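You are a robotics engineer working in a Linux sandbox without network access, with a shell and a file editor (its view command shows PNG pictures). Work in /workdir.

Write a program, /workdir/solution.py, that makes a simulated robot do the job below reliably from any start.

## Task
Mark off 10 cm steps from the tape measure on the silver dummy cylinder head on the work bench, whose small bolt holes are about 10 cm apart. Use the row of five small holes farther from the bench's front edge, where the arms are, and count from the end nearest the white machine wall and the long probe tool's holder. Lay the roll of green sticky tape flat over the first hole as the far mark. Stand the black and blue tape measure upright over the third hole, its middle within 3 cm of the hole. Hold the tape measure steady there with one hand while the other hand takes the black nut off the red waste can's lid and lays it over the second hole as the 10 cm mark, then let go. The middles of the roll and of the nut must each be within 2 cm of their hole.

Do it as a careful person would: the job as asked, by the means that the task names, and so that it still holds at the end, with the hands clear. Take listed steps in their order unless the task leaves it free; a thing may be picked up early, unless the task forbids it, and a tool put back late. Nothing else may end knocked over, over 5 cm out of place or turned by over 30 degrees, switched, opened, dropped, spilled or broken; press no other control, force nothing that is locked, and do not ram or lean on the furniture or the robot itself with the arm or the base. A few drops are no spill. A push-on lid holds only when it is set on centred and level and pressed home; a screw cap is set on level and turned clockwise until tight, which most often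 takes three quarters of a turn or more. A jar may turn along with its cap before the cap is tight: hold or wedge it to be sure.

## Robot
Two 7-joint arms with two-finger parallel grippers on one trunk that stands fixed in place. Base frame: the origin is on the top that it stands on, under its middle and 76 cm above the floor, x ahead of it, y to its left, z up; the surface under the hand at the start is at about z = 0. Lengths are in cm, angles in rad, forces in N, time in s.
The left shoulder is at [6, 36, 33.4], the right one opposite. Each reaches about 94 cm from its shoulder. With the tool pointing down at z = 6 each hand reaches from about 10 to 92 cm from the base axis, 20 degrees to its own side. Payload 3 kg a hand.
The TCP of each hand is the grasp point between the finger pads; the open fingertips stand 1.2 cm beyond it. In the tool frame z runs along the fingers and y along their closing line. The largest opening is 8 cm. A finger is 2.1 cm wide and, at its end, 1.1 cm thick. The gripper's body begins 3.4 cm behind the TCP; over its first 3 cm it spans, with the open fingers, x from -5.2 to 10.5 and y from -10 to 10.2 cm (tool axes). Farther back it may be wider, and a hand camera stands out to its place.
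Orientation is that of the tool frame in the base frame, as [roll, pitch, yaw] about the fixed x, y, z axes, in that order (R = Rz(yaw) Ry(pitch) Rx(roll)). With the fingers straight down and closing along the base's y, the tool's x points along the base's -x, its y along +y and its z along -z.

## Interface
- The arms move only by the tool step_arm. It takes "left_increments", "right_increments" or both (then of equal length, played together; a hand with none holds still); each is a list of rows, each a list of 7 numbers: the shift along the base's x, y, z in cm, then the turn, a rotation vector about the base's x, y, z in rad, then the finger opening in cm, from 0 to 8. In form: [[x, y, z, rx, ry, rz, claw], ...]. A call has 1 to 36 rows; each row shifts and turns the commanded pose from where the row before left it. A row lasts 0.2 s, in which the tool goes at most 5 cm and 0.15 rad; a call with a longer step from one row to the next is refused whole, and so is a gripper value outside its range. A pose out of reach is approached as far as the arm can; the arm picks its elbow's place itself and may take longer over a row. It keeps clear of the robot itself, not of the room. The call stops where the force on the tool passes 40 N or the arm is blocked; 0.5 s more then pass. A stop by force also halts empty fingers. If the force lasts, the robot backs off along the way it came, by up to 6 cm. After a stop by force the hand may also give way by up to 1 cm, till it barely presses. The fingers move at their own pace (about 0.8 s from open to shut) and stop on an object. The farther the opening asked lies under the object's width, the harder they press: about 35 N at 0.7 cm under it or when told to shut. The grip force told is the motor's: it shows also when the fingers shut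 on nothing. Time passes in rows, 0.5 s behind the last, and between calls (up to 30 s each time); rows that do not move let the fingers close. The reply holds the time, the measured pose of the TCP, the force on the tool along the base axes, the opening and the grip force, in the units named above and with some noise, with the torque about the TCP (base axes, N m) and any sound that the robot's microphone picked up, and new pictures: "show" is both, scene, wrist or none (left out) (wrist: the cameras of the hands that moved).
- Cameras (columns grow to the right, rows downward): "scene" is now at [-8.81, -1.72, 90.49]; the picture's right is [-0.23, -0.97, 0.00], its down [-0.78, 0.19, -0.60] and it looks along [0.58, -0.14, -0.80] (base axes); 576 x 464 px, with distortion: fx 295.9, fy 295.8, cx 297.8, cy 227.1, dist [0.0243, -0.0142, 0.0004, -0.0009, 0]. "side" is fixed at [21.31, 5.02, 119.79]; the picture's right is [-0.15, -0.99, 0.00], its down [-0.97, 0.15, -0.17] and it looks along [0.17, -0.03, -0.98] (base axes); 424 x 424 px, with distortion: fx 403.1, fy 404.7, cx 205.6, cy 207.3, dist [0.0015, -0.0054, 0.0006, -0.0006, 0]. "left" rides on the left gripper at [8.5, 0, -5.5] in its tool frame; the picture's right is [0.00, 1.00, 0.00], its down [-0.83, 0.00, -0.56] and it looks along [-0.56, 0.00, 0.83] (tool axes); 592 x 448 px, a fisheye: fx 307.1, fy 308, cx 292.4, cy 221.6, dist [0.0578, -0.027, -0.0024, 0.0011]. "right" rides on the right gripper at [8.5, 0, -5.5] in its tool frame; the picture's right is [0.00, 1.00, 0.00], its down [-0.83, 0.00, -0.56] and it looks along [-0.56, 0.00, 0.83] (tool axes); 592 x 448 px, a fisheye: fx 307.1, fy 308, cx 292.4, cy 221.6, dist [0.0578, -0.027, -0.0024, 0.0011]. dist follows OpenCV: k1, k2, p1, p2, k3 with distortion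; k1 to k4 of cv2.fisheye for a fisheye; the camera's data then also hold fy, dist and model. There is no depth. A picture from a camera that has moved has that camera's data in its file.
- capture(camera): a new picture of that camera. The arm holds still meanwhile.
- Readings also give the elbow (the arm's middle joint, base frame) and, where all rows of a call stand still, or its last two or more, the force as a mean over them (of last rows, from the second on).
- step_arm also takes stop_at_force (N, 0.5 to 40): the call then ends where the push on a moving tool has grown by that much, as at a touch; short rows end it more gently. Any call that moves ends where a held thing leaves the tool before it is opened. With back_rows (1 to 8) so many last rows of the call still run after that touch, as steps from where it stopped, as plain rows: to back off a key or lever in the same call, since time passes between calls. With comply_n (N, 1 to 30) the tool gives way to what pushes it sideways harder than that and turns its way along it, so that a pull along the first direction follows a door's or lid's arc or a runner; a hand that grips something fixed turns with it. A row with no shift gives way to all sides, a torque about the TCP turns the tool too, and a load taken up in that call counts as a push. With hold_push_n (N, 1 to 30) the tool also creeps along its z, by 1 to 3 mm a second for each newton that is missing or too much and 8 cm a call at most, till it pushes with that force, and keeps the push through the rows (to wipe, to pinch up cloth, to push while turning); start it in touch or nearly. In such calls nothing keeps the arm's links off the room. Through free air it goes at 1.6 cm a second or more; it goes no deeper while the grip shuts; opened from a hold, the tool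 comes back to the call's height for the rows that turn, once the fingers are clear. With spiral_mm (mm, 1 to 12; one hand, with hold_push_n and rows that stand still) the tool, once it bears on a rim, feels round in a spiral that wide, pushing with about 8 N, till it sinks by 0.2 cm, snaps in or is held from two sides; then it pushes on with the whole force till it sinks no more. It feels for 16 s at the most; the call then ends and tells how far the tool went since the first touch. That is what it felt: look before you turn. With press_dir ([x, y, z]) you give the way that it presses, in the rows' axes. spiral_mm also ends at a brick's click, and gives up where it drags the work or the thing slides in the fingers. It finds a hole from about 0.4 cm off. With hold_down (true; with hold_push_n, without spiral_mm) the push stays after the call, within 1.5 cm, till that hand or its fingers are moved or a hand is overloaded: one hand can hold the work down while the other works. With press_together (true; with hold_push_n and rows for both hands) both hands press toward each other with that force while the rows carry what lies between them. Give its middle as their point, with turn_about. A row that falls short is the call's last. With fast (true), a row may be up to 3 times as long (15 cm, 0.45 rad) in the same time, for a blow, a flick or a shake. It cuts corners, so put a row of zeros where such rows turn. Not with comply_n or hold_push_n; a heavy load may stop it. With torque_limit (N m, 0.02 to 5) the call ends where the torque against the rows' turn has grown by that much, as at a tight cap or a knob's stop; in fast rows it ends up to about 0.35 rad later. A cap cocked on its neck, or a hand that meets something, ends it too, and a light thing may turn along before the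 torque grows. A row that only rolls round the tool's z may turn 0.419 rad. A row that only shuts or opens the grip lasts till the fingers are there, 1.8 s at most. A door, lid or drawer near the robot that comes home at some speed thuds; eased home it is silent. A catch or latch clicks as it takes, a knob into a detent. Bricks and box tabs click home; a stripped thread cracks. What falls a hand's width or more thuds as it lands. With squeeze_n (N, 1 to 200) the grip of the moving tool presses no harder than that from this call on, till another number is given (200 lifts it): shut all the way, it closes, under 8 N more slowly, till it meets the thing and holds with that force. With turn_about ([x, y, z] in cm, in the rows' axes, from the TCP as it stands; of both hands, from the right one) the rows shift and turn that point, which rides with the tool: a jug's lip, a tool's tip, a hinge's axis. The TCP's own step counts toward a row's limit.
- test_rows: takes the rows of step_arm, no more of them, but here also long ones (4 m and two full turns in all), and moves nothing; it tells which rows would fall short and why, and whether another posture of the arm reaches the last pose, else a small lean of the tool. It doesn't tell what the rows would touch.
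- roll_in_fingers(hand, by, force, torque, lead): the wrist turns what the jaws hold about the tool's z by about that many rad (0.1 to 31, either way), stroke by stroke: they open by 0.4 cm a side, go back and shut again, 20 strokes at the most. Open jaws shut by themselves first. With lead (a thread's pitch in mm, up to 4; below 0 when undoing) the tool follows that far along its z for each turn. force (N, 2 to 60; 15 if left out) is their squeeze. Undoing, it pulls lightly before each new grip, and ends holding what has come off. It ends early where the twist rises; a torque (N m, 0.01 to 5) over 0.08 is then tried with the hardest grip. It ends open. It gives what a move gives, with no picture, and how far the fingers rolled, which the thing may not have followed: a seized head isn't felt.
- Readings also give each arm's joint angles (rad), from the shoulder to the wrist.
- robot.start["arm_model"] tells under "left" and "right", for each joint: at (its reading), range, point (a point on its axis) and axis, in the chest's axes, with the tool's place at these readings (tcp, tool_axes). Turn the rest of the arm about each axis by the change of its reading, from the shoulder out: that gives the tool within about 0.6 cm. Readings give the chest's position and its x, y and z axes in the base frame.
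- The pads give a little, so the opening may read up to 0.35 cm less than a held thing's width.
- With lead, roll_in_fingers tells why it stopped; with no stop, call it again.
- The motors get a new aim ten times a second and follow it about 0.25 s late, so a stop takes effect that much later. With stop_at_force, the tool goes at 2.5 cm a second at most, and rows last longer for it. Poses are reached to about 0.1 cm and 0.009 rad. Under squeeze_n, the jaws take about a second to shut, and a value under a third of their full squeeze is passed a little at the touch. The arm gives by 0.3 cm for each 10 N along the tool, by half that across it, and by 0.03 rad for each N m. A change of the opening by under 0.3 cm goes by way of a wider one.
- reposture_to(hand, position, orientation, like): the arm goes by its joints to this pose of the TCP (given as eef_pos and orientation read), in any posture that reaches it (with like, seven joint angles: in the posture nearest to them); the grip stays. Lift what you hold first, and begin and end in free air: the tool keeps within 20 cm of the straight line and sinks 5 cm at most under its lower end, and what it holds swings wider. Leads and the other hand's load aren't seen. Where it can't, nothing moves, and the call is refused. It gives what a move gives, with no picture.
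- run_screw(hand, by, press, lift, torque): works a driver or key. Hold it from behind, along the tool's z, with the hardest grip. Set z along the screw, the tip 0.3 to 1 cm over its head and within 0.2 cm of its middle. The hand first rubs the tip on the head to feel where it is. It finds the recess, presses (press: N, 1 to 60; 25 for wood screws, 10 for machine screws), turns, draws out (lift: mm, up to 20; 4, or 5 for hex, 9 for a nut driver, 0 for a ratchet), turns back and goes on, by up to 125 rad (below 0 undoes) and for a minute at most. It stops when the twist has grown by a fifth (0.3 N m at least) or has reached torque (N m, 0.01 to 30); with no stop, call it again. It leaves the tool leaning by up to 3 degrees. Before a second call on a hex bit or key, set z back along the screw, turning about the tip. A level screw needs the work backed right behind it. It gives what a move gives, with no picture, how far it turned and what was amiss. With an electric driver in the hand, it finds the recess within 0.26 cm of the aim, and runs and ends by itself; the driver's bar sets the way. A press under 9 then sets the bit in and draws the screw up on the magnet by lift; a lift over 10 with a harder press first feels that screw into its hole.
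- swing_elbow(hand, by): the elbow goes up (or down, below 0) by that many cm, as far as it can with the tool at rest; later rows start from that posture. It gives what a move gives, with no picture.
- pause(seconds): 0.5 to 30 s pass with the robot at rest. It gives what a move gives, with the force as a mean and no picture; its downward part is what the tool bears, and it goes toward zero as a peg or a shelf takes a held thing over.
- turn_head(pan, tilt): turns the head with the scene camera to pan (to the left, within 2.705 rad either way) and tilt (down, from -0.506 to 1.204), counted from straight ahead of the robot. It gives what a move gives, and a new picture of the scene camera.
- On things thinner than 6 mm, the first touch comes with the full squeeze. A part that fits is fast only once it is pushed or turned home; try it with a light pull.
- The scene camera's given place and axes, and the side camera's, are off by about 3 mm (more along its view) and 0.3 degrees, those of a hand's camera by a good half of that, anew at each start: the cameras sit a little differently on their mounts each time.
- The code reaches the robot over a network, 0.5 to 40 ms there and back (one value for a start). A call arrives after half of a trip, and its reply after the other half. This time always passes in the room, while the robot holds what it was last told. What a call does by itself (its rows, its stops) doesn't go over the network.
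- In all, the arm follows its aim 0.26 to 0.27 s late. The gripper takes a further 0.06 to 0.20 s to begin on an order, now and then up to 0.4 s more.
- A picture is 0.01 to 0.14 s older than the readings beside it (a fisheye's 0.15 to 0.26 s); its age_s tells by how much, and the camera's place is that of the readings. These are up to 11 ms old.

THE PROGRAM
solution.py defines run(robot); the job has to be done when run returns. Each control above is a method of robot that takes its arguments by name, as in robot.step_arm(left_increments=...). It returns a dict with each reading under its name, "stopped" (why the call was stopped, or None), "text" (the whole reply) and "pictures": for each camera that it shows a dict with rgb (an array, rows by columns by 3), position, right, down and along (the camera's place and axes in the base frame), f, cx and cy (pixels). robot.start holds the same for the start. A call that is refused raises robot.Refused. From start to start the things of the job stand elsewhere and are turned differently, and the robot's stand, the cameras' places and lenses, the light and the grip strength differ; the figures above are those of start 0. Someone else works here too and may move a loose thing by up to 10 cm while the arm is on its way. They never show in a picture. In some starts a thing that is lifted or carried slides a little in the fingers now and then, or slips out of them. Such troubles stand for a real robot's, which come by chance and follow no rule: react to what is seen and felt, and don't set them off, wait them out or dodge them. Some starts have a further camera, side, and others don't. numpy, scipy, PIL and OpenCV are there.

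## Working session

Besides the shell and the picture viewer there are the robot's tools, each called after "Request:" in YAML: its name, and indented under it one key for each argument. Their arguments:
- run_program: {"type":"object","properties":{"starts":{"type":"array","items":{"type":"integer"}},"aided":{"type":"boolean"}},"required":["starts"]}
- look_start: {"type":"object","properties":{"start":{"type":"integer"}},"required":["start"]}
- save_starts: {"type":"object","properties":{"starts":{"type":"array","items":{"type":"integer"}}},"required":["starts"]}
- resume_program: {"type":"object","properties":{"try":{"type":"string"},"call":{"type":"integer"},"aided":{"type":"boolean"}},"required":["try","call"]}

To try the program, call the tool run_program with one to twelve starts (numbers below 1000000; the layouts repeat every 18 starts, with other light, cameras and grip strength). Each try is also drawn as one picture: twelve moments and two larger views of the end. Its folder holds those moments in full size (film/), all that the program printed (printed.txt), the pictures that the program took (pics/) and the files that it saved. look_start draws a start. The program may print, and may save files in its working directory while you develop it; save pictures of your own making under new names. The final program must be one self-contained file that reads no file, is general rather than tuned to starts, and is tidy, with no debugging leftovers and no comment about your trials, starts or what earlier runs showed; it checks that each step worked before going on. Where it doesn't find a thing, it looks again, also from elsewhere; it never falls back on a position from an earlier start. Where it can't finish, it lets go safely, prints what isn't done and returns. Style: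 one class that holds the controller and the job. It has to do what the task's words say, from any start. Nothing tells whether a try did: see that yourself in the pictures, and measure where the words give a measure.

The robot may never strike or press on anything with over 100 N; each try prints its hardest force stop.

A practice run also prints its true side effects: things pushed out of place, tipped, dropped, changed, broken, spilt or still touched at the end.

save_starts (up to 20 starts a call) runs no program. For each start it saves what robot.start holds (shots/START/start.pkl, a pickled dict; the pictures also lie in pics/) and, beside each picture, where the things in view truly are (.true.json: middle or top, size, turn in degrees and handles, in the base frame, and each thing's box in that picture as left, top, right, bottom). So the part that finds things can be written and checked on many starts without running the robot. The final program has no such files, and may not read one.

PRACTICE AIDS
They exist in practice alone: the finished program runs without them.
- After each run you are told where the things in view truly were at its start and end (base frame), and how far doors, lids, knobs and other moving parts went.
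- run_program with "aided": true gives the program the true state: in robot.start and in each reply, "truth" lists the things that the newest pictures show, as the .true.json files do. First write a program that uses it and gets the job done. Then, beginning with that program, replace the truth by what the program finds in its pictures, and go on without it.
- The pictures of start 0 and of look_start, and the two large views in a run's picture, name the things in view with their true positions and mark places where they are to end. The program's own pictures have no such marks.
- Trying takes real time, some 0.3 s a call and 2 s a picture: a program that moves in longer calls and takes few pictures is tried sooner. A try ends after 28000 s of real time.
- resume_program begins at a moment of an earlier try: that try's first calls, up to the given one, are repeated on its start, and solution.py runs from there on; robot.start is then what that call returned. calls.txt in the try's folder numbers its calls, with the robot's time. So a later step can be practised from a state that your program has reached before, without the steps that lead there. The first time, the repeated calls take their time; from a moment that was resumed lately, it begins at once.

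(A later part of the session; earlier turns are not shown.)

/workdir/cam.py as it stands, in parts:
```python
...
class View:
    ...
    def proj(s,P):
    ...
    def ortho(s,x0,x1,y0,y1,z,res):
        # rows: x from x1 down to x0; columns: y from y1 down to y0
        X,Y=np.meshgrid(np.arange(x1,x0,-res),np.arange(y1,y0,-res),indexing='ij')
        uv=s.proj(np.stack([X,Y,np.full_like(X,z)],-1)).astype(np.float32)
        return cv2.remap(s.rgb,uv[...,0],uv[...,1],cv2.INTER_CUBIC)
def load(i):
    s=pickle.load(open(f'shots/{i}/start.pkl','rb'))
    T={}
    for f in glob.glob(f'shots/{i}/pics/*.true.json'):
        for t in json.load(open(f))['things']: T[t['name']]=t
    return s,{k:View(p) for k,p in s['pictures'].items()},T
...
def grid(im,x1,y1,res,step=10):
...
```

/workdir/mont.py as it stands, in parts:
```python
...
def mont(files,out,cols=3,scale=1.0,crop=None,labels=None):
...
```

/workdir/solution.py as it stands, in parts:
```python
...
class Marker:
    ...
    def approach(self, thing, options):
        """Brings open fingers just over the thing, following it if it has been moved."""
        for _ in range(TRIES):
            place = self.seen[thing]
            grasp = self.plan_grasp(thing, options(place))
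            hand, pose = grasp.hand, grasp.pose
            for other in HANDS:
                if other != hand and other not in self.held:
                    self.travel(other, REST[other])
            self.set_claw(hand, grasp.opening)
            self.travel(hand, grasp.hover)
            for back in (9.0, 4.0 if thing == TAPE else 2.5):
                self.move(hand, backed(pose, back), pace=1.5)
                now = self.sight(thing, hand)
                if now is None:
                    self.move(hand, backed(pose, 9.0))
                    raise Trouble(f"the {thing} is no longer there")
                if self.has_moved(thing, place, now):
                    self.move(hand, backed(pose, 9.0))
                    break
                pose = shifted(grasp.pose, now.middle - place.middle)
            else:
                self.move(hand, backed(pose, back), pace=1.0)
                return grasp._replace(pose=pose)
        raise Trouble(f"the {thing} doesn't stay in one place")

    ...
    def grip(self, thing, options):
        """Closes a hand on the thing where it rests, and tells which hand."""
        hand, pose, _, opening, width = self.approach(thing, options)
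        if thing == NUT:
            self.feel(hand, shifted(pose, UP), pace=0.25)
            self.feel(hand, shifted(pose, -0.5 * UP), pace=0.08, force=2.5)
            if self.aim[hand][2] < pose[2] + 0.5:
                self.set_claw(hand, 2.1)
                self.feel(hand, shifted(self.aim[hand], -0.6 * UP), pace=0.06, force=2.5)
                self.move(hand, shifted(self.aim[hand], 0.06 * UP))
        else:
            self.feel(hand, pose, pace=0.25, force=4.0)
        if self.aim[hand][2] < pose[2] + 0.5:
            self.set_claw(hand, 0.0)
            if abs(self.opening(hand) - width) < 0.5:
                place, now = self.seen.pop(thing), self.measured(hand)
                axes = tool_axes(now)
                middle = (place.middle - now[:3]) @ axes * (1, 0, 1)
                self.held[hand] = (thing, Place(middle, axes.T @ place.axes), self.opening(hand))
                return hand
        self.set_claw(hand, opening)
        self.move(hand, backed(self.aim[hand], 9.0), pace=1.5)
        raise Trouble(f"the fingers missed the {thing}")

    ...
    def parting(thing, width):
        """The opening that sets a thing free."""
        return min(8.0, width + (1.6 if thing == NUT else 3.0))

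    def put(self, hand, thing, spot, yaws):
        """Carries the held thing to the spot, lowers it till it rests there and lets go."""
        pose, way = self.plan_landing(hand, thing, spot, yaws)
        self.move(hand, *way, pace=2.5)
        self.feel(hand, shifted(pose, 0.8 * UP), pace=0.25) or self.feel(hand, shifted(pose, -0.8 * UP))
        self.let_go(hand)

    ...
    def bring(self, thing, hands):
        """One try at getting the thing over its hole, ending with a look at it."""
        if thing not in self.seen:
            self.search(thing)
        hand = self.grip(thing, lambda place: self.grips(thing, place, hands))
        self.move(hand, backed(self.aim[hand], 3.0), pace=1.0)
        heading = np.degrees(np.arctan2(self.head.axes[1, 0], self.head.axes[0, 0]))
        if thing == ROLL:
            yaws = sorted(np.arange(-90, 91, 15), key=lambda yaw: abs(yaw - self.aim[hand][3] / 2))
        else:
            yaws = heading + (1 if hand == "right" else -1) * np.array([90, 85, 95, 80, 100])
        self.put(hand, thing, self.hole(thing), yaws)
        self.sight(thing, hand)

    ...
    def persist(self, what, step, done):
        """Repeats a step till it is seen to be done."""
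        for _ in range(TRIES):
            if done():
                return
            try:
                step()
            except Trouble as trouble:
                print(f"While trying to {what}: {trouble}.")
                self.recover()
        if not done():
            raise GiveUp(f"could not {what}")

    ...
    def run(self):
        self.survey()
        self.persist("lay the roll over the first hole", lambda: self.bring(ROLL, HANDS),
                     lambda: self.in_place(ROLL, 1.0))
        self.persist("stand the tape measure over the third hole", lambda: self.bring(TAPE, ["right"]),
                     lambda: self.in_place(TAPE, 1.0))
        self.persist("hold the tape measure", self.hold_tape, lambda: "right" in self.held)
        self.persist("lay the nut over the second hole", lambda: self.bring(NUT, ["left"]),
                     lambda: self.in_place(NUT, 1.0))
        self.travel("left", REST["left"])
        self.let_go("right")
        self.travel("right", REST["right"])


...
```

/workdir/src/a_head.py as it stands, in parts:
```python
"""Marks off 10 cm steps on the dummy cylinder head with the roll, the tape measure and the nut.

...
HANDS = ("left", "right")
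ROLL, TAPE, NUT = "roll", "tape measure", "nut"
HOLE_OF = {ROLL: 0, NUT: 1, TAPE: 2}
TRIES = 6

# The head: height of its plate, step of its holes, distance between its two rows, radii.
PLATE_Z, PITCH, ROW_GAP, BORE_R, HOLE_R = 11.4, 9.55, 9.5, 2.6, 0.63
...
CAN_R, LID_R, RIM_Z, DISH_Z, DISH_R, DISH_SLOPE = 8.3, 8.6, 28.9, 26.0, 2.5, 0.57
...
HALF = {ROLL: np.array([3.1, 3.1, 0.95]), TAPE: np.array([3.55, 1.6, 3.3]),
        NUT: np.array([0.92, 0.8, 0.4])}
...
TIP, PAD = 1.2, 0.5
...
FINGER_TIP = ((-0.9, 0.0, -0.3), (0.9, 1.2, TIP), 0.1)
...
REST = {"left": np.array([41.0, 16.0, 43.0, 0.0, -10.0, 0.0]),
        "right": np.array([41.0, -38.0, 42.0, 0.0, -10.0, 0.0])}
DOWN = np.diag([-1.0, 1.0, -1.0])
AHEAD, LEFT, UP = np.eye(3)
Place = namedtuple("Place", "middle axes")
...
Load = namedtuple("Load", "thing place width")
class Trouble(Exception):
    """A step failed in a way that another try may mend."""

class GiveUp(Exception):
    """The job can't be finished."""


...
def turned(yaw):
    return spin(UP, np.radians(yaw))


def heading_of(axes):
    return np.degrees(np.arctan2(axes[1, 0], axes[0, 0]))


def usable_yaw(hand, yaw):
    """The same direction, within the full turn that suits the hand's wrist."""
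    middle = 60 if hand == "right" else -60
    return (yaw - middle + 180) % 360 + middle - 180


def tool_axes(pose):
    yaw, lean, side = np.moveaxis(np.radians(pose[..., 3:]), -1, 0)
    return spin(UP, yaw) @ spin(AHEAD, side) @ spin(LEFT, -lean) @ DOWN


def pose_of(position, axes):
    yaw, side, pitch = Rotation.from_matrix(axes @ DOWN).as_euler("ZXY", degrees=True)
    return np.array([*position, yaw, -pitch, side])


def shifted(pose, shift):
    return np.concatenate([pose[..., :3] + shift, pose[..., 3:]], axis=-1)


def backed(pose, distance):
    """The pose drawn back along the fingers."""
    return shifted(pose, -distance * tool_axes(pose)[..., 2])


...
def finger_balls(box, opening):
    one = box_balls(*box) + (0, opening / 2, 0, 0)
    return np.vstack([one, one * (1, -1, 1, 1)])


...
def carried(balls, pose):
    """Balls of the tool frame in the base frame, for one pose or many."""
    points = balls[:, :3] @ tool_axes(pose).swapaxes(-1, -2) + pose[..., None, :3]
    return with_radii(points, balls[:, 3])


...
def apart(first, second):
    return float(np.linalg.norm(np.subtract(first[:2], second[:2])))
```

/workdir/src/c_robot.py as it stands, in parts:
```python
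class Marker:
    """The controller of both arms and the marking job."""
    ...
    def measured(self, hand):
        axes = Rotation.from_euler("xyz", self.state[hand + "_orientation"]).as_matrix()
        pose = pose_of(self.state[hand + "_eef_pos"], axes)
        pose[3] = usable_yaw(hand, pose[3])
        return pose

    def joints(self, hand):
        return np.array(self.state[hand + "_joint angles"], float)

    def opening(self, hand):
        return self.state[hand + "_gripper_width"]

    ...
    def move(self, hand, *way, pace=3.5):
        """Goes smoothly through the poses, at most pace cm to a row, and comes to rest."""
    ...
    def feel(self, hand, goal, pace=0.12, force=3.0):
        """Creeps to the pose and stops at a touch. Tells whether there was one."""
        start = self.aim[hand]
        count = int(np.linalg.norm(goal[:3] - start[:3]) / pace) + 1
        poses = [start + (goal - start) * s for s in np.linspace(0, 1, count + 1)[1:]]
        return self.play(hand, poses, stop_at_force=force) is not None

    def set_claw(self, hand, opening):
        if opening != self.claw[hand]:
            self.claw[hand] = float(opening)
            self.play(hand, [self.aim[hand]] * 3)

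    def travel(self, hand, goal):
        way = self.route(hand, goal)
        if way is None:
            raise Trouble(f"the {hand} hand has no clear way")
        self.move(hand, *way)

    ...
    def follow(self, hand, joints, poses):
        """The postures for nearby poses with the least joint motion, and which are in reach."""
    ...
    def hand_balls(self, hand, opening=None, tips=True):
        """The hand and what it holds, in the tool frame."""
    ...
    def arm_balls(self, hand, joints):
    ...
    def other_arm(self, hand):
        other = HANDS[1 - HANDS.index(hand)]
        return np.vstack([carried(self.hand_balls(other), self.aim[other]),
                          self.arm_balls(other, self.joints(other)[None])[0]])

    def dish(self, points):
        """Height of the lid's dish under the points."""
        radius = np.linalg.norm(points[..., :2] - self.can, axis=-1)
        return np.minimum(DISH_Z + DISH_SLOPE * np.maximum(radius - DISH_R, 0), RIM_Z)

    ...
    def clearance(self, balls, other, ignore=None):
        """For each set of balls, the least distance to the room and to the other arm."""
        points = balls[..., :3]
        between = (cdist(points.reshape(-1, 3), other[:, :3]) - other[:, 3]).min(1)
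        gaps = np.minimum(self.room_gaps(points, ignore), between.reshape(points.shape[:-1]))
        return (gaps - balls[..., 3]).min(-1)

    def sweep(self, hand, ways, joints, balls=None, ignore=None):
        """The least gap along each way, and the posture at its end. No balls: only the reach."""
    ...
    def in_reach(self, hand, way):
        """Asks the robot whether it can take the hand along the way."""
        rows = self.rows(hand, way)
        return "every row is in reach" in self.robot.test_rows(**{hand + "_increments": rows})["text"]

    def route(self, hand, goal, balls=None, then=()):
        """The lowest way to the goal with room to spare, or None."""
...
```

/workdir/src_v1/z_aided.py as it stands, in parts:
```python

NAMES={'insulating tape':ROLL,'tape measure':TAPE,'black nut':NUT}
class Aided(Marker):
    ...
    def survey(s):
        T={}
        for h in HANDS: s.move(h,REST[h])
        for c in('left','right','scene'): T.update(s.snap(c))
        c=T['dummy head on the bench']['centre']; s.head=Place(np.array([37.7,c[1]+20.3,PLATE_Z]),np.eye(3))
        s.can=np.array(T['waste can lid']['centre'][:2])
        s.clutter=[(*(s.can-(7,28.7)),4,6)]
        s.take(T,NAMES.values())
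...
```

```bash
cd /workdir && cat > src/e_job.py <<'E'
    # ---- Taking and putting ----

    def hole(self, thing):
        return self.head.middle - HOLE_OF[thing] * PITCH * self.head.axes[:, 1]

    def on_lid(self, place):
        return apart(place.middle, self.can) < LID_R and place.middle[2] > DISH_Z - 2

    @staticmethod
    def options(hand, *choices):
        """All combinations of the choices, as columns; the first choice is the yaw."""
        yaw, *others = (column.ravel() for column in np.meshgrid(*choices))
        return usable_yaw(hand, yaw), *others

    @staticmethod
    def poses_at(point, yaw, lean, slide, side=0.0):
        """Poses at a point, slid toward the camera's side."""
        points = point - slide[:, None] * turned(yaw)[..., 0]
        return np.c_[points, yaw, lean, np.broadcast_to(side, yaw.shape)]

    def touching(self, poses, opening, floor):
        """The poses at the height where the fingertips touch the floor, or the lid's dish if None."""
        tips = carried(finger_balls(FINGER_TIP, opening), poses)
        floor = self.dish(tips) if floor is None else floor
        return shifted(poses, (floor - tips[..., 2] + tips[..., 3]).max(1)[:, None] * UP)

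    def grips(self, thing, hand, place):
        """Ways to grip the thing as it rests: their costs and poses, the opening and the width."""
        heading, floor = heading_of(place.axes), place.middle[2] - HALF[thing][2]
        if thing == ROLL:
            yaw, lean, slide = self.options(hand, np.arange(0, 360, 10), np.arange(-20, 31, 5), (0, 0.6))
            poses = backed(self.poses_at(place.middle, yaw, lean, slide), PAD)
            poses = self.touching(poses, 8.0, floor + 0.3)
            return 0.015 * abs(lean) + 0.003 * abs(yaw) + 0.7 * slide, poses, 8.0, 2 * HALF[ROLL][0]
        if thing == TAPE:
            yaw, lean, slide, side = self.options(hand, (heading, heading + 180), np.arange(-20, 36, 5),
                                                  (0, 1, 1.8), (0, -8, 8))
            poses = self.poses_at(place.middle + 1.5 * UP, yaw, lean, slide, side)
            costs = 0.01 * abs(lean) + 0.15 * abs(side) + 0.5 * slide + 0.004 * abs(abs(yaw) - 90)
            return costs, poses, 7.0, 2 * HALF[TAPE][1]
        yaw, lean, slide = self.options(hand, heading + 60 * np.arange(6), (8, 4), (0, 0.35, -0.35))
        poses = backed(self.poses_at(place.middle, yaw, lean, slide), PAD + 0.3)
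        poses = self.touching(poses, 2.1, None if self.on_lid(place) else floor)
        costs = 4 * poses[:, 2] + 0.6 * abs(slide) + 0.003 * abs(yaw) - 0.02 * lean
        return costs, poses, 3.0, 2 * HALF[NUT][1]

    def holds(self, thing, hand, place):
        """Ways to hold the standing tape measure that leave the second hole free."""
        heading = heading_of(place.axes) % 180
        yaw, lean, slide = self.options(hand, [heading], (12, 15, 18), [0.8])
        poses = self.poses_at(place.middle + 1.5 * UP, yaw, lean, slide)
        return 0.1 * abs(lean - 18), poses, 6.0, 2 * HALF[TAPE][1]

    def choose(self, hand, thing, costs, poses, hovers, opening):
        """The pose at the thing with the most room for its cost, and the way to hover over it."""
        def ranked(gaps):
            order = np.argsort(costs - 1.5 * np.minimum(gaps, 1.0) - 0.5 * np.minimum(gaps, 2.5))
            return order[gaps[order] > 0.1]

        other, body = self.other_arm(hand), self.hand_balls(hand, opening, tips=False)
        tips = carried(finger_balls(FINGER_TIP, opening), shifted(poses, 0.6 * UP))
        gaps = np.minimum(self.clearance(carried(body, poses), other, thing),
                          np.where(self.clearance(tips, other, thing) > 0.2, np.inf, 0))
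        near = ranked(gaps)[:120]
        if len(near):
            ways = np.stack(np.broadcast_arrays(self.aim[hand], hovers[near]), 1)
            reach, joints = self.sweep(hand, ways, self.joints(hand))
            ways = np.stack([hovers[near], poses[near], backed(poses[near], HOVER)], 1)
            gaps = np.full(len(poses), -np.inf)
            gaps[near] = np.minimum(reach, self.sweep(hand, ways, joints, body, thing)[0])
        for index in ranked(gaps)[:5]:
            way = self.route(hand, hovers[index], self.hand_balls(hand, opening), [poses[index]])
            if way is not None:
                return poses[index], way
        raise NoRoom(f"the {hand} hand has no room at the {thing}")

    def approach(self, thing, hand, grips):
        """Brings open fingers just over the thing, following it if it has been moved."""
        for _ in range(TRIES):
            place = self.seen[thing]
            costs, poses, opening, width = grips(thing, hand, place)
            chosen, way = self.choose(hand, thing, costs, poses, backed(poses, HOVER), opening)
            self.set_claw(hand, opening)
            self.move(hand, *way)
            pose = chosen
            for back in (HOVER, 4.0 if thing == TAPE else 2.5):
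                self.move(hand, backed(pose, back), pace=1.5)
                now = self.sight(thing, hand)
                if now is None or self.has_moved(thing, place, now):
                    self.move(hand, backed(pose, HOVER))
                    break
                pose = shifted(chosen, now.middle - place.middle)
            else:
                self.move(hand, backed(pose, back), pace=1.0)
                return pose, opening, width
            if now is None:
                raise Trouble(f"the {thing} is no longer there")
        raise Trouble(f"the {thing} doesn't stay in one place")

    @staticmethod
    def has_moved(thing, before, now):
        period = {ROLL: 1e-3, TAPE: 180, NUT: 60}[thing]
        twist = (heading_of(now.axes) - heading_of(before.axes) + period / 2) % period - period / 2
        return np.linalg.norm(now.middle - before.middle) > 0.6 or abs(twist) > 8

    def grip(self, thing, hand, grips):
        """Closes the hand on the thing where it rests."""
        pose, opening, width = self.approach(thing, hand, grips)
        if thing == NUT:
            self.feel(hand, shifted(pose, UP), pace=0.25)
            self.feel(hand, shifted(pose, -0.5 * UP), pace=0.08, force=2.5)
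            if self.aim[hand][2] < pose[2] + 0.5:
                self.set_claw(hand, 2.1)
                self.feel(hand, shifted(self.aim[hand], -0.6 * UP), pace=0.06, force=2.5)
                self.move(hand, shifted(self.aim[hand], 0.06 * UP))
        else:
            self.feel(hand, pose, pace=0.25, force=4.0)
        if self.aim[hand][2] < pose[2] + 0.5:
            self.set_claw(hand, 0.0)
            if abs(self.opening(hand) - width) < 0.5:
                place, now = self.seen.pop(thing), self.measured(hand)
                axes = tool_axes(now)
                middle = (place.middle - now[:3]) @ axes * (1, 0, 1)
                self.held[hand] = Load(thing, Place(middle, axes.T @ place.axes), self.opening(hand))
                return
        self.set_claw(hand, opening)
        self.move(hand, backed(self.aim[hand], HOVER), pace=1.5)
        raise Trouble(f"the fingers missed the {thing}")

    @staticmethod
    def parting(thing, width):
        """The opening that sets a thing free."""
        return min(8.0, width + (1.6 if thing == NUT else 3.0))

    def put(self, hand, spot, yaws, costs):
        """Carries the held thing to the spot, lowers it till it rests there and lets go."""
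        thing, (middle, axes), width = self.held[hand]
        poses = np.array([np.r_[spot + HALF[thing][2] * UP, yaw, pose_of(spot, axes.T)[4:]]
                          for yaw in usable_yaw(hand, yaws)])
        poses = shifted(poses, -tool_axes(poses) @ middle)
        pose, way = self.choose(hand, thing, costs, poses, shifted(poses, 2.5 * UP),
                                self.parting(thing, width))
        self.move(hand, *way, pace=2.5)
        if not self.feel(hand, shifted(pose, 0.8 * UP), pace=0.25):
            self.feel(hand, shifted(pose, -0.8 * UP))
        self.let_go(hand)

    def let_go(self, hand):
        thing, (middle, axes), width = self.held.pop(hand)
        now = self.measured(hand)
        self.seen[thing] = Place(now[:3] + tool_axes(now) @ middle, tool_axes(now) @ axes)
        self.set_claw(hand, self.parting(thing, width))
        self.move(hand, backed(self.aim[hand], HOVER), pace=1.5)

    def in_place(self, thing, within):
        place = self.seen.get(thing)
        return (place is not None and apart(place.middle, self.hole(thing)) < within
                and abs(place.middle[2] - PLATE_Z - HALF[thing][2]) < 0.6 and place.axes[2, 2] > 0.95)

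    def bring(self, thing, hand):
        """One try at getting the thing over its hole, ending with a look at it."""
        if thing not in self.seen:
            self.search(thing)
        self.grip(thing, hand, self.grips)
        self.move(hand, backed(self.aim[hand], 2.5), pace=1.0)
        if thing == ROLL:
            yaws = np.arange(-150, 151, 15)
            costs = 0.003 * abs(yaws - self.aim[hand][3])
        else:
            turns = np.array([0, -5, 5, -10, 10, -20, 20])
            yaws = heading_of(self.head.axes) + (90 if hand == "right" else -90) + turns
            costs = 0.04 * abs(turns)
        self.put(hand, self.hole(thing), yaws, costs)
        self.sight(thing, hand)

    # ---- The job ----

    def persist(self, what, step, done):
        """Repeats a step till it is seen to be done."""
        for _ in range(TRIES):
            if done():
                return
            try:
                step()
            except Trouble as trouble:
                print(f"While trying to {what}: {trouble}.")
                self.recover()
        if not done():
            raise GiveUp(f"could not {what}")

    def recover(self):
        pass

    def rest(self, hand):
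        self.travel(hand, REST[hand])
        self.set_claw(hand, 8.0)
        self.state.update(self.robot.reposture_to(
            hand=hand, position=self.state[hand + "_eef_pos"],
            orientation=self.state[hand + "_orientation"], like=POSTURE[hand]))
        self.aim[hand] = self.measured(hand)

    def run(self):
        self.survey()
        self.persist("lay the roll over the first hole", lambda: self.bring(ROLL, "left"),
                     lambda: self.in_place(ROLL, 1.0))
        self.rest("left")
        self.persist("stand the tape measure over the third hole", lambda: self.bring(TAPE, "right"),
                     lambda: self.in_place(TAPE, 1.0))
        self.persist("hold the tape measure", lambda: self.grip(TAPE, "right", self.holds),
                     lambda: "right" in self.held)
        self.persist("lay the nut over the second hole", lambda: self.bring(NUT, "left"),
                     lambda: self.in_place(NUT, 1.0))
        self.rest("left")
        self.let_go("right")
        self.rest("right")
E
python3 - <<'E'
s=open('/workdir/src/a_head.py').read()
s=s.replace("TRIES = 6\n","TRIES = 6\nHOVER = 9.0\n")
s=s.replace("DOWN = np.diag","POSTURE = {\"left\": [0.0, -0.42, 0.4, 2.2, 0.2, 1.5, 0.33],\n           \"right\": [0.0, -0.53, 0.0, 2.34, 0.0, 1.5, 0.0]}\nDOWN = np.diag")
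s=s.replace('''class GiveUp(''','''class NoRoom(Trouble):
    """The hand can't get at a place."""


class GiveUp(''')
open('/workdir/src/a_head.py','w').write(s)
E
cat > mock.py <<'E'
import sys, pickle, time, numpy as np
from cam import load
src=''.join(open(f'src/{f}.py').read() for f in('a_head','c_robot','e_job'))
exec(src)
np.set_printoptions(precision=2,suppress=True,linewidth=170)
class Fake:
    def __init__(s,i):
        s.start,_,s.T=load(i); s.m=None; s.floor=-5; s.least=[]
    def test_rows(s,**k): return {'text':'every row is in reach'}
    def reposture_to(s,hand,position,orientation,like):
        q=np.array([like],float)
        for _ in range(5): q,ok=s.m.follow(hand,q,s.m.aim[hand][None])
        return {hand+'_joint angles':q[0].tolist()}
    def step_arm(s,left_increments=None,right_increments=None,stop_at_force=None):
        h='left' if left_increments else 'right'; m=s.m; q=m.joints(h)[None]; p=m.aim[h][:3].copy(); R=tool_axes(m.aim[h]); other=m.other_arm(h)
        for r in left_increments or right_increments:
            assert np.linalg.norm(r[:3])<=5 and np.linalg.norm(r[3:6])<=0.15,r
            p+=r[:3]; R=Rotation.from_rotvec(r[3:6]).as_matrix()@R
            q,ok=m.follow(h,q,pose_of(p,R)[None])
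            if not ok[0]: print('   unreachable',p)
            body=np.concatenate([carried(m.shell,pose_of(p,R)[None]),m.arm_balls(h,q)],1); seen=m.seen; m.seen={}
            s.least.append(m.clearance(body,other)[0]); m.seen=seen
            if stop_at_force and p[2]<s.floor: break
        w=r[6] if r[6]>0 else s.w
        return {'stopped':'touch' if stop_at_force and p[2]<s.floor else None,h+'_eef_pos':p.tolist(),h+'_orientation':Rotation.from_matrix(R).as_euler('xyz').tolist(),h+'_joint angles':q[0].tolist(),h+'_gripper_width':w}
class M(Marker):
    over={}
    def survey(s):
        T=s.robot.T
        for h in HANDS: s.rest(h)
        c=T['dummy head on the bench']['centre']; s.head=Place(np.array([37.8,c[1]+20.3,PLATE_Z]),np.eye(3))
        s.can=np.array(T['waste can lid']['centre'][:2]); s.clutter=[(*(s.can-(7,28.7)),4,6)]
        for n,k in{'insulating tape':ROLL,'tape measure':TAPE,'black nut':NUT}.items():
            s.seen[k]=Place(np.array(T[n]['centre']),turned(T[n]['yaw']+30*(k==NUT)))
        s.seen.update(s.over)
    def sight(s,t,h): return s.seen.get(t)
    def search(s,t): raise GiveUp('search')
    def choose(s,h,t,costs,poses,hovers,op):
        t0=time.time(); p,way=Marker.choose(s,h,t,costs,poses,hovers,op)
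        land=h in s.held
        s.robot.w=2*HALF[t][0 if t==ROLL else 1]; s.robot.floor=p[2] if t==NUT or land else -5
        g,q=s.sweep(h,np.array([[s.aim[h],*way]]),s.joints(h),s.hand_balls(h,op)); g2,q=s.sweep(h,np.array([[way[-1],p]]),q,s.hand_balls(h,op,tips=False),t)
        s.out.append(('->' if land else '| '+t[:4]+' '+h[0])+f'{np.round(p[3:]).astype(int).tolist()} '+(f'top{max(w[2] for w in way):.0f} ' if land else '')+f'{g[0]:.1f}/{g2[0]:.1f} {time.time()-t0:.0f}s'+(f' z{p[2]:.2f}' if t==NUT and not land else '')); return p,way
    def recover(s): raise GiveUp('trouble')
def one(i,over={}):
    f=Fake(i); m=M(f); f.m=m; m.out=[]; m.over=over
    try: m.run()
    except (GiveUp,Trouble) as e: m.out.append('FAIL '+str(e))
    return m
if __name__=='__main__':
  for i in map(int,sys.argv[1:]):
    m=one(i); print(i,*m.out,'least %.1f'%min(m.robot.least),flush=True)
E
export OMP_NUM_THREADS=1; (python3 mock.py 0 1 2 3 4 5 6 7 8 > m1.txt 2>&1 &  python3 mock.py 9 10 11 12 13 14 15 16 17 > m2.txt 2>&1; wait); cat m1.txt m2.txt
```

```text
While trying to lay the roll over the first hole: the left hand has no room at the roll.
0 | roll l[-90, -20, 0] 1.2/0.8 2s FAIL trouble least 0.8
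While trying to lay the nut over the second hole: the left hand has no room at the nut.
1 | roll l[0, 25, 0] 1.9/0.7 1s ->[-240, 25, 0] top32 0.7/1.5 3s | tape r[90, 0, 0] 6.3/3.9 1s ->[90, 0, 0] top19 2.5/6.4 0s | tape r[90, 18, 0] 5.6/5.9 0s | nut l[-35, 8, 0] 3.8/1.7 0s z27.56 FAIL trouble least 0.5
While trying to lay the roll over the first hole: the left hand has no room at the roll.
2 FAIL trouble least 24.1
While trying to lay the roll over the first hole: the left hand has no room at the roll.
3 FAIL trouble least 28.7
4 | roll l[10, 25, 0] 3.3/1.1 1s ->[-240, 25, 0] top26 1.6/1.5 2s | tape r[90, 0, 0] 6.3/4.8 1s ->[90, 0, 0] top19 2.5/6.4 0s | tape r[90, 18, 0] 5.6/5.9 0s | nut l[-35, 8, 0] 3.9/1.7 0s z27.56 ->[-90, 8, 0] top34 0.8/1.9 2s least 0.8
While trying to lay the nut over the second hole: the left hand has no room at the nut.
5 | roll l[-90, -20, 0] 2.9/1.5 1s ->[-15, -20, 0] top16 1.1/2.5 2s | tape r[90, 0, 0] 6.3/5.2 1s ->[90, 0, 0] top19 2.5/6.4 1s | tape r[90, 18, 0] 5.6/5.9 0s | nut l[-35, 8, 0] 5.5/1.7 0s z27.56 FAIL trouble least 1.1
While trying to lay the roll over the first hole: the left hand has no room at the roll.
6 | roll l[-20, 0, 0] 2.9/2.0 1s FAIL trouble least 2.0
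7 | roll l[-100, -20, 0] 2.3/1.4 1s ->[-15, -20, 0] top16 1.3/2.5 0s | tape r[90, 0, 0] 6.3/4.7 1s ->[90, 0, 0] top19 2.5/6.4 0s | tape r[90, 18, 0] 5.6/5.9 0s | nut l[-35, 8, 0] 4.2/1.7 0s z27.56 ->[-90, 8, 0] top40 0.4/1.7 2s least 0.4
8 | roll l[0, 25, 0] 3.9/1.0 1s ->[-210, 25, 0] top26 1.0/1.5 2s | tape r[90, 0, 0] 6.1/3.4 1s ->[90, 0, 0] top19 2.2/6.4 0s | tape r[90, 18, 0] 5.6/5.9 0s | nut l[-35, 8, 0] 3.7/1.7 0s z27.56 ->[-90, 8, 0] top34 0.5/1.8 2s least 0.5
9 | roll l[-30, -5, 0] 2.7/2.6 1s ->[-15, -5, 0] top19 2.1/0.2 1s | tape r[90, 0, 0] 6.3/4.5 1s ->[90, 0, 0] top19 1.4/6.4 0s | tape r[90, 18, 0] 5.6/5.9 0s | nut l[-35, 8, 0] 5.0/1.7 0s z27.56 ->[-90, 8, 0] top34 0.4/1.8 2s least 0.1
While trying to lay the roll over the first hole: the left hand has no room at the roll.
10 FAIL trouble least 21.8
11 | roll l[-40, 5, 0] 2.5/2.2 1s ->[-225, 5, 0] top15 1.7/-0.0 1s | tape r[90, 0, 0] 5.1/1.5 1s ->[90, 0, 0] top19 1.7/6.4 0s | tape r[90, 18, 0] 5.6/5.9 0s | nut l[-35, 8, 0] 5.7/1.7 0s z27.56 ->[-90, 8, 0] top34 0.6/1.7 2s least -0.1
12 | roll l[-130, -20, 0] 2.7/0.2 1s ->[-15, -20, 0] top16 1.0/2.5 1s | tape r[90, 0, 0] 6.3/4.9 1s ->[90, 0, 0] top19 2.5/6.4 0s | tape r[90, 18, 0] 5.6/5.9 0s | nut l[-35, 8, 0] 4.2/1.7 0s z27.56 ->[-90, 8, 0] top34 1.0/1.9 2s least 0.2
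While trying to lay the roll over the first hole: the left hand has no room at the roll.
13 | roll l[-70, -20, 0] 1.8/0.4 1s FAIL trouble least 0.3
While trying to lay the roll over the first hole: the left hand has no room at the roll.
14 FAIL trouble least 23.4
While trying to lay the nut over the second hole: the left hand has no room at the nut.
15 | roll l[0, -10, 0] 1.5/1.4 1s ->[-15, -10, 0] top16 1.6/1.7 0s | tape r[90, 0, 0] 6.3/5.3 1s ->[90, 0, 0] top19 2.5/6.4 0s | tape r[90, 18, 0] 5.6/5.9 0s | nut l[-35, 8, 0] 4.2/1.7 0s z27.56 FAIL trouble least 1.4
While trying to lay the roll over the first hole: the left hand has no room at the roll.
16 FAIL trouble least 21.2
While trying to lay the nut over the second hole: the left hand has no room at the nut.
17 | roll l[-80, -20, 0] 1.6/1.0 1s ->[-15, -20, 0] top16 0.5/2.5 2s | tape r[90, 0, 0] 6.3/3.3 1s ->[90, 0, 0] top19 0.3/6.4 2s | tape r[90, 18, 0] 5.6/5.9 0s | nut l[-35, 8, 0] 3.8/1.7 0s z27.56 FAIL trouble least 0.5
```

```bash
cd /workdir && python3 - <<'E'
import json,glob
T={}
for f in glob.glob('shots/4/pics/*.true.json')+glob.glob('shots/12/pics/*.true.json'):
    for t in json.load(open(f))['things']: T[t['name']]=t
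for n,t in T.items():
    if 'probe' in n or 'dummy' in n: print(t)
E
ls runs/00[2-5]*/pics | head -120
```

```text
{'name': 'dummy head on the bench', 'centre': [33.0, -21.7, 8.3], 'size': [46.8, 23.6, 8.8], 'yaw': -90.0, 'tilt': 0, 'foot_top_z': [3.9, 12.7], 'box': [-61, -105, 219, 154]}
{'name': 'probe tool zero button', 'centre': [21.8, 15.3, 25.6], 'handles': [[21.8, 15.3, 26.1]], 'moves': 'slides', 'axis': [0.0, 0.0, -1.0], 'now': -0.0, 'shut_open': [0.0, 0.4]}
{'name': 'probe tool slide switch', 'centre': [21.8, 19.7, 25.6], 'handles': [[21.8, 19.7, 25.7]], 'moves': 'slides', 'axis': [0.0, -1.0, 0.0], 'now': 0.0, 'shut_open': [0.0, 1.2]}
{'name': 'multi-probe tool', 'centre': [23.1, 28.5, 21.4], 'size': [42.4, 5.7, 15.5], 'yaw': -90.0, 'tilt': 0, 'foot_top_z': [13.6, 29.1], 'handles': [[22.0, 28.5, 25.2]], 'box': [153, -124, 599, -6]}
{'name': 'fourth probe', 'centre': [22.0, 18.9, 8.5], 'moves': 'slides', 'axis': [0.0, 0.0, 1.0], 'now': -0.0, 'shut_open': [0.0, 1.4], 'box': [308, -99, 326, -70]}
{'name': 'fifth probe', 'centre': [22.0, 9.3, 8.5], 'moves': 'slides', 'axis': [0.0, 0.0, 1.0], 'now': -0.0, 'shut_open': [0.0, 1.4], 'box': [213, -101, 246, -66]}
{'name': 'third probe', 'centre': [22.0, 28.5, 8.5], 'moves': 'slides', 'axis': [0.0, 0.0, 1.0], 'now': -0.0, 'shut_open': [0.0, 1.4], 'box': [374, -100, 426, -56]}
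runs/002_start0/pics:
000_left.json
000_left.png
000_right.json
000_right.png
000_scene.json
000_scene.png
000_side.json
000_side.png
002_left.json
002_left.png
006_right.json
006_right.png
008_right.json
008_right.png
010_right.json
010_right.png
015_right.json
015_right.png
018_right.json
018_right.png
020_right.json
020_right.png
022_left.json
022_left.png
025_left.json
025_left.png
029_left.json
029_left.png
030_scene.json
030_scene.png

runs/003_start17/pics:
000_left.json
000_left.png
000_right.json
000_right.png
000_scene.json
000_scene.png
000_side.json
000_side.png
005_right.json
005_right.png
007_right.json
007_right.png
011_right.json
011_right.png
013_right.json
013_right.png
015_right.json
015_right.png
019_left.json
019_left.png
023_left.json
023_left.png

runs/004_start0/pics:
000_left.json
000_left.png
000_right.json
000_right.png
000_scene.json
000_scene.png
000_side.json
000_side.png
069_scene.json
069_scene.png
070_left.json
070_left.png
071_right.json
071_right.png
078_right.json
078_right.png

runs/005_start4/pics:
000_left.json
000_left.png
000_right.json
000_right.png
000_scene.json
000_scene.png
000_side.json
000_side.png
044_left.json
044_left.png
048_left.json
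048_left.png
062_right.json
062_right.png
065_right.json
065_right.png
069_right.json
069_right.png
072_right.json
072_right.png
076_right.json
076_right.png
```

View /workdir/runs/006_start0/film.png

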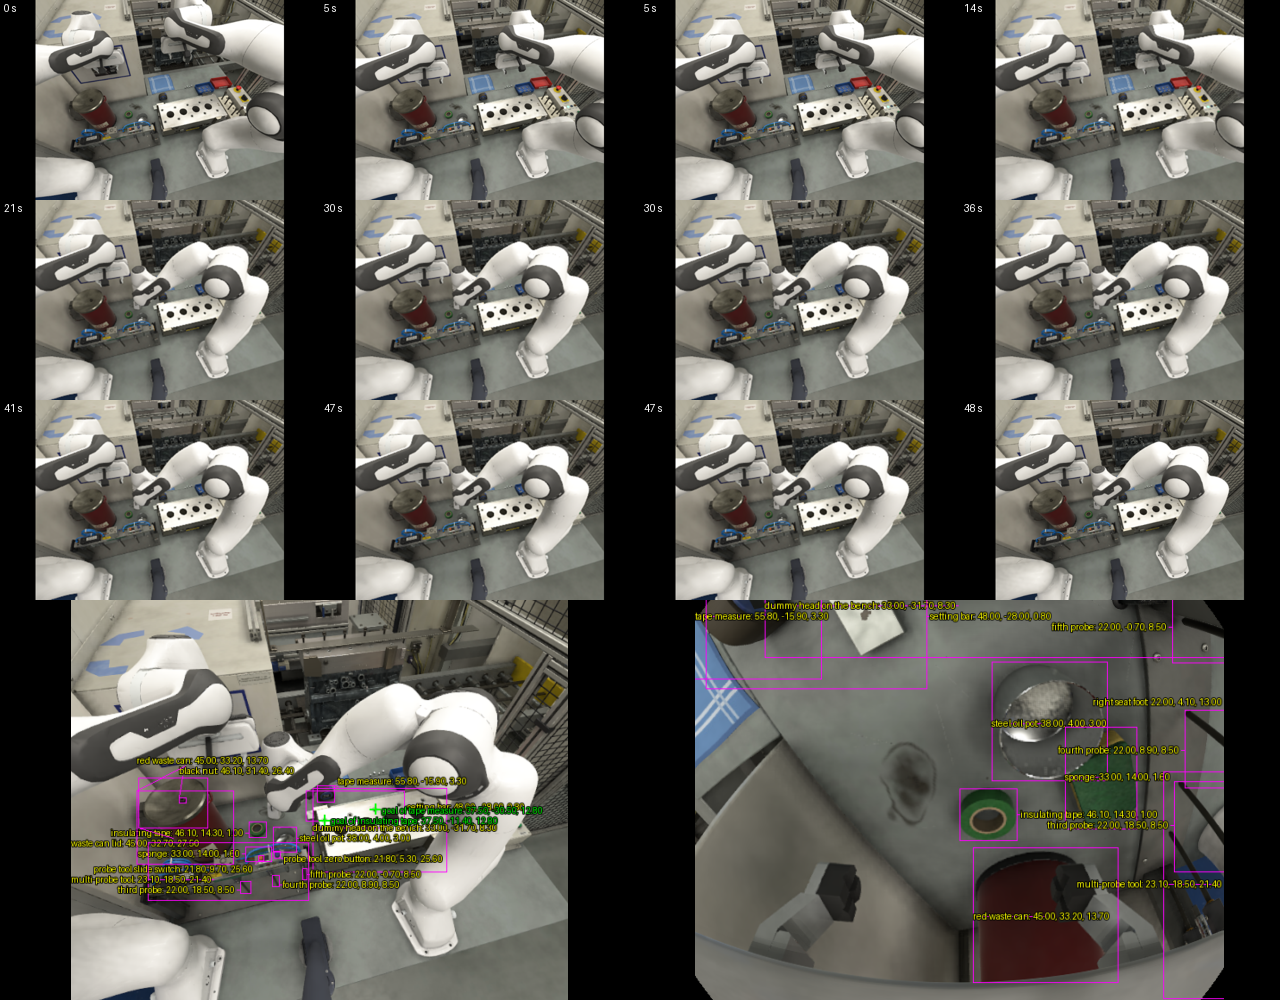

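```bash
cd /workdir && python3 - <<'E'
import pickle,cv2,numpy as np
from cam import *; from mont import mont
ims=[]
def box(v,im,x0,x1,y0,y1,z0,z1,col):
    for a,b in [((x0,y0,z1),(x1,y0,z1)),((x0,y1,z1),(x1,y1,z1)),((x0,y0,z1),(x0,y1,z1)),((x1,y0,z1),(x1,y1,z1)),((x0,y0,z0),(x0,y0,z1)),((x1,y0,z0),(x1,y0,z1))]:
        P=v.proj(np.linspace(a,b,30))*2+0.5; cv2.polylines(im,[P.astype(np.int32)],False,col,1)
for f in('runs/006_start0/snap001.pkl','runs/006_start0/snap003.pkl'):
    v=View(pickle.load(open(f,'rb'))['pic']); im=cv2.resize(v.rgb[...,::-1],None,fx=2,fy=2,interpolation=cv2.INTER_CUBIC)
    im=(255*(im/255.)**0.75).astype(np.uint8)
    box(v,im,17.3,26.5,-5.5,42.6,0,29.2,(0,255,255)); ims.append(im)
cv2.imwrite('v/a.png',ims[0]); cv2.imwrite('v/b.png',cv2.resize(ims[1][380:800,100:760],None,fx=1.7,fy=1.7,interpolation=cv2.INTER_CUBIC))
E
```

```text
(no output)
```

View /workdir/v/a.png

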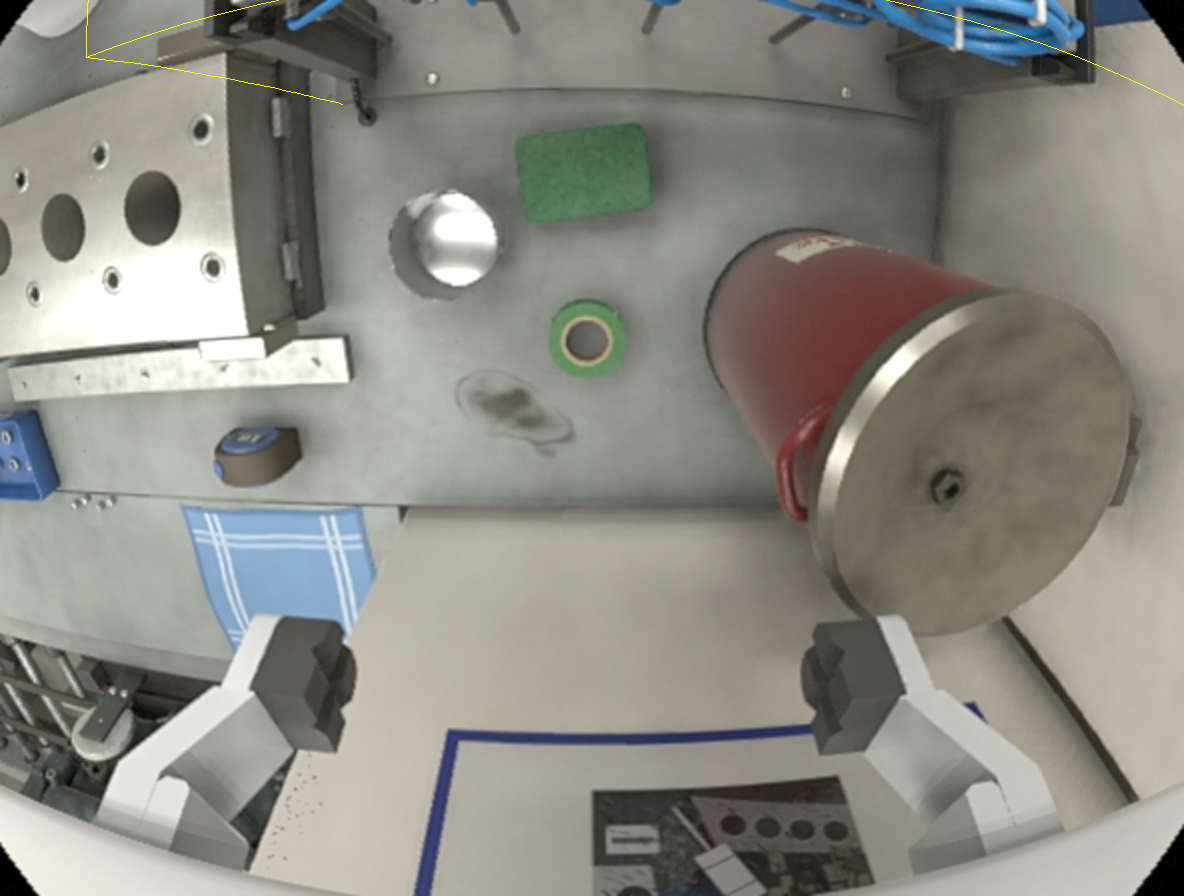

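View /workdir/v/b.png

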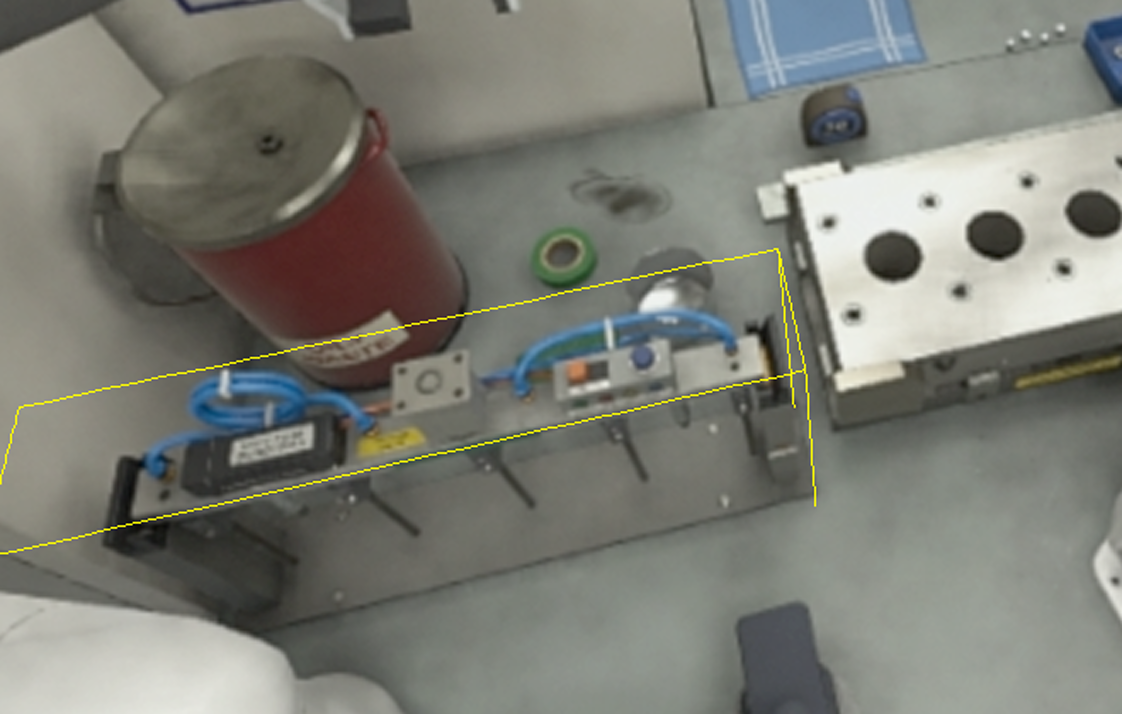

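```bash
cd /workdir && python3 - <<'E'
import pickle,cv2,numpy as np
from cam import *; from mont import mont
ims=[]
for i in (0,17,15,1):
    s,V,T=load(i)
    o=V['side'].ortho(10,35,-12,48,25,0.06)[...,::-1]; o=(255*(o/255.)**0.75).astype(np.uint8)
    ims.append(grid(np.ascontiguousarray(o),35,48,0.06,5))
mont(ims[:3],'v/a.png',1)
# scene rectified on the vertical plane x=23
ims=[]
for i,x in ((0,24.5),(17,24.5),(0,22)):
    s,V,T=load(i); v=V['scene']
    Z,Y=np.meshgrid(np.arange(35,10,-0.06),np.arange(48,-12,-0.06),indexing='ij')
    uv=v.proj(np.stack([np.full_like(Z,x),Y,Z],-1)).astype(np.float32); o=cv2.remap(v.rgb,uv[...,0],uv[...,1],cv2.INTER_CUBIC)[...,::-1]; o=(255*(o/255.)**0.75).astype(np.uint8)
    ims.append(grid(np.ascontiguousarray(o),35,48,0.06,5))
mont(ims,'v/b.png',1)
E
```

```text
(no output)
```

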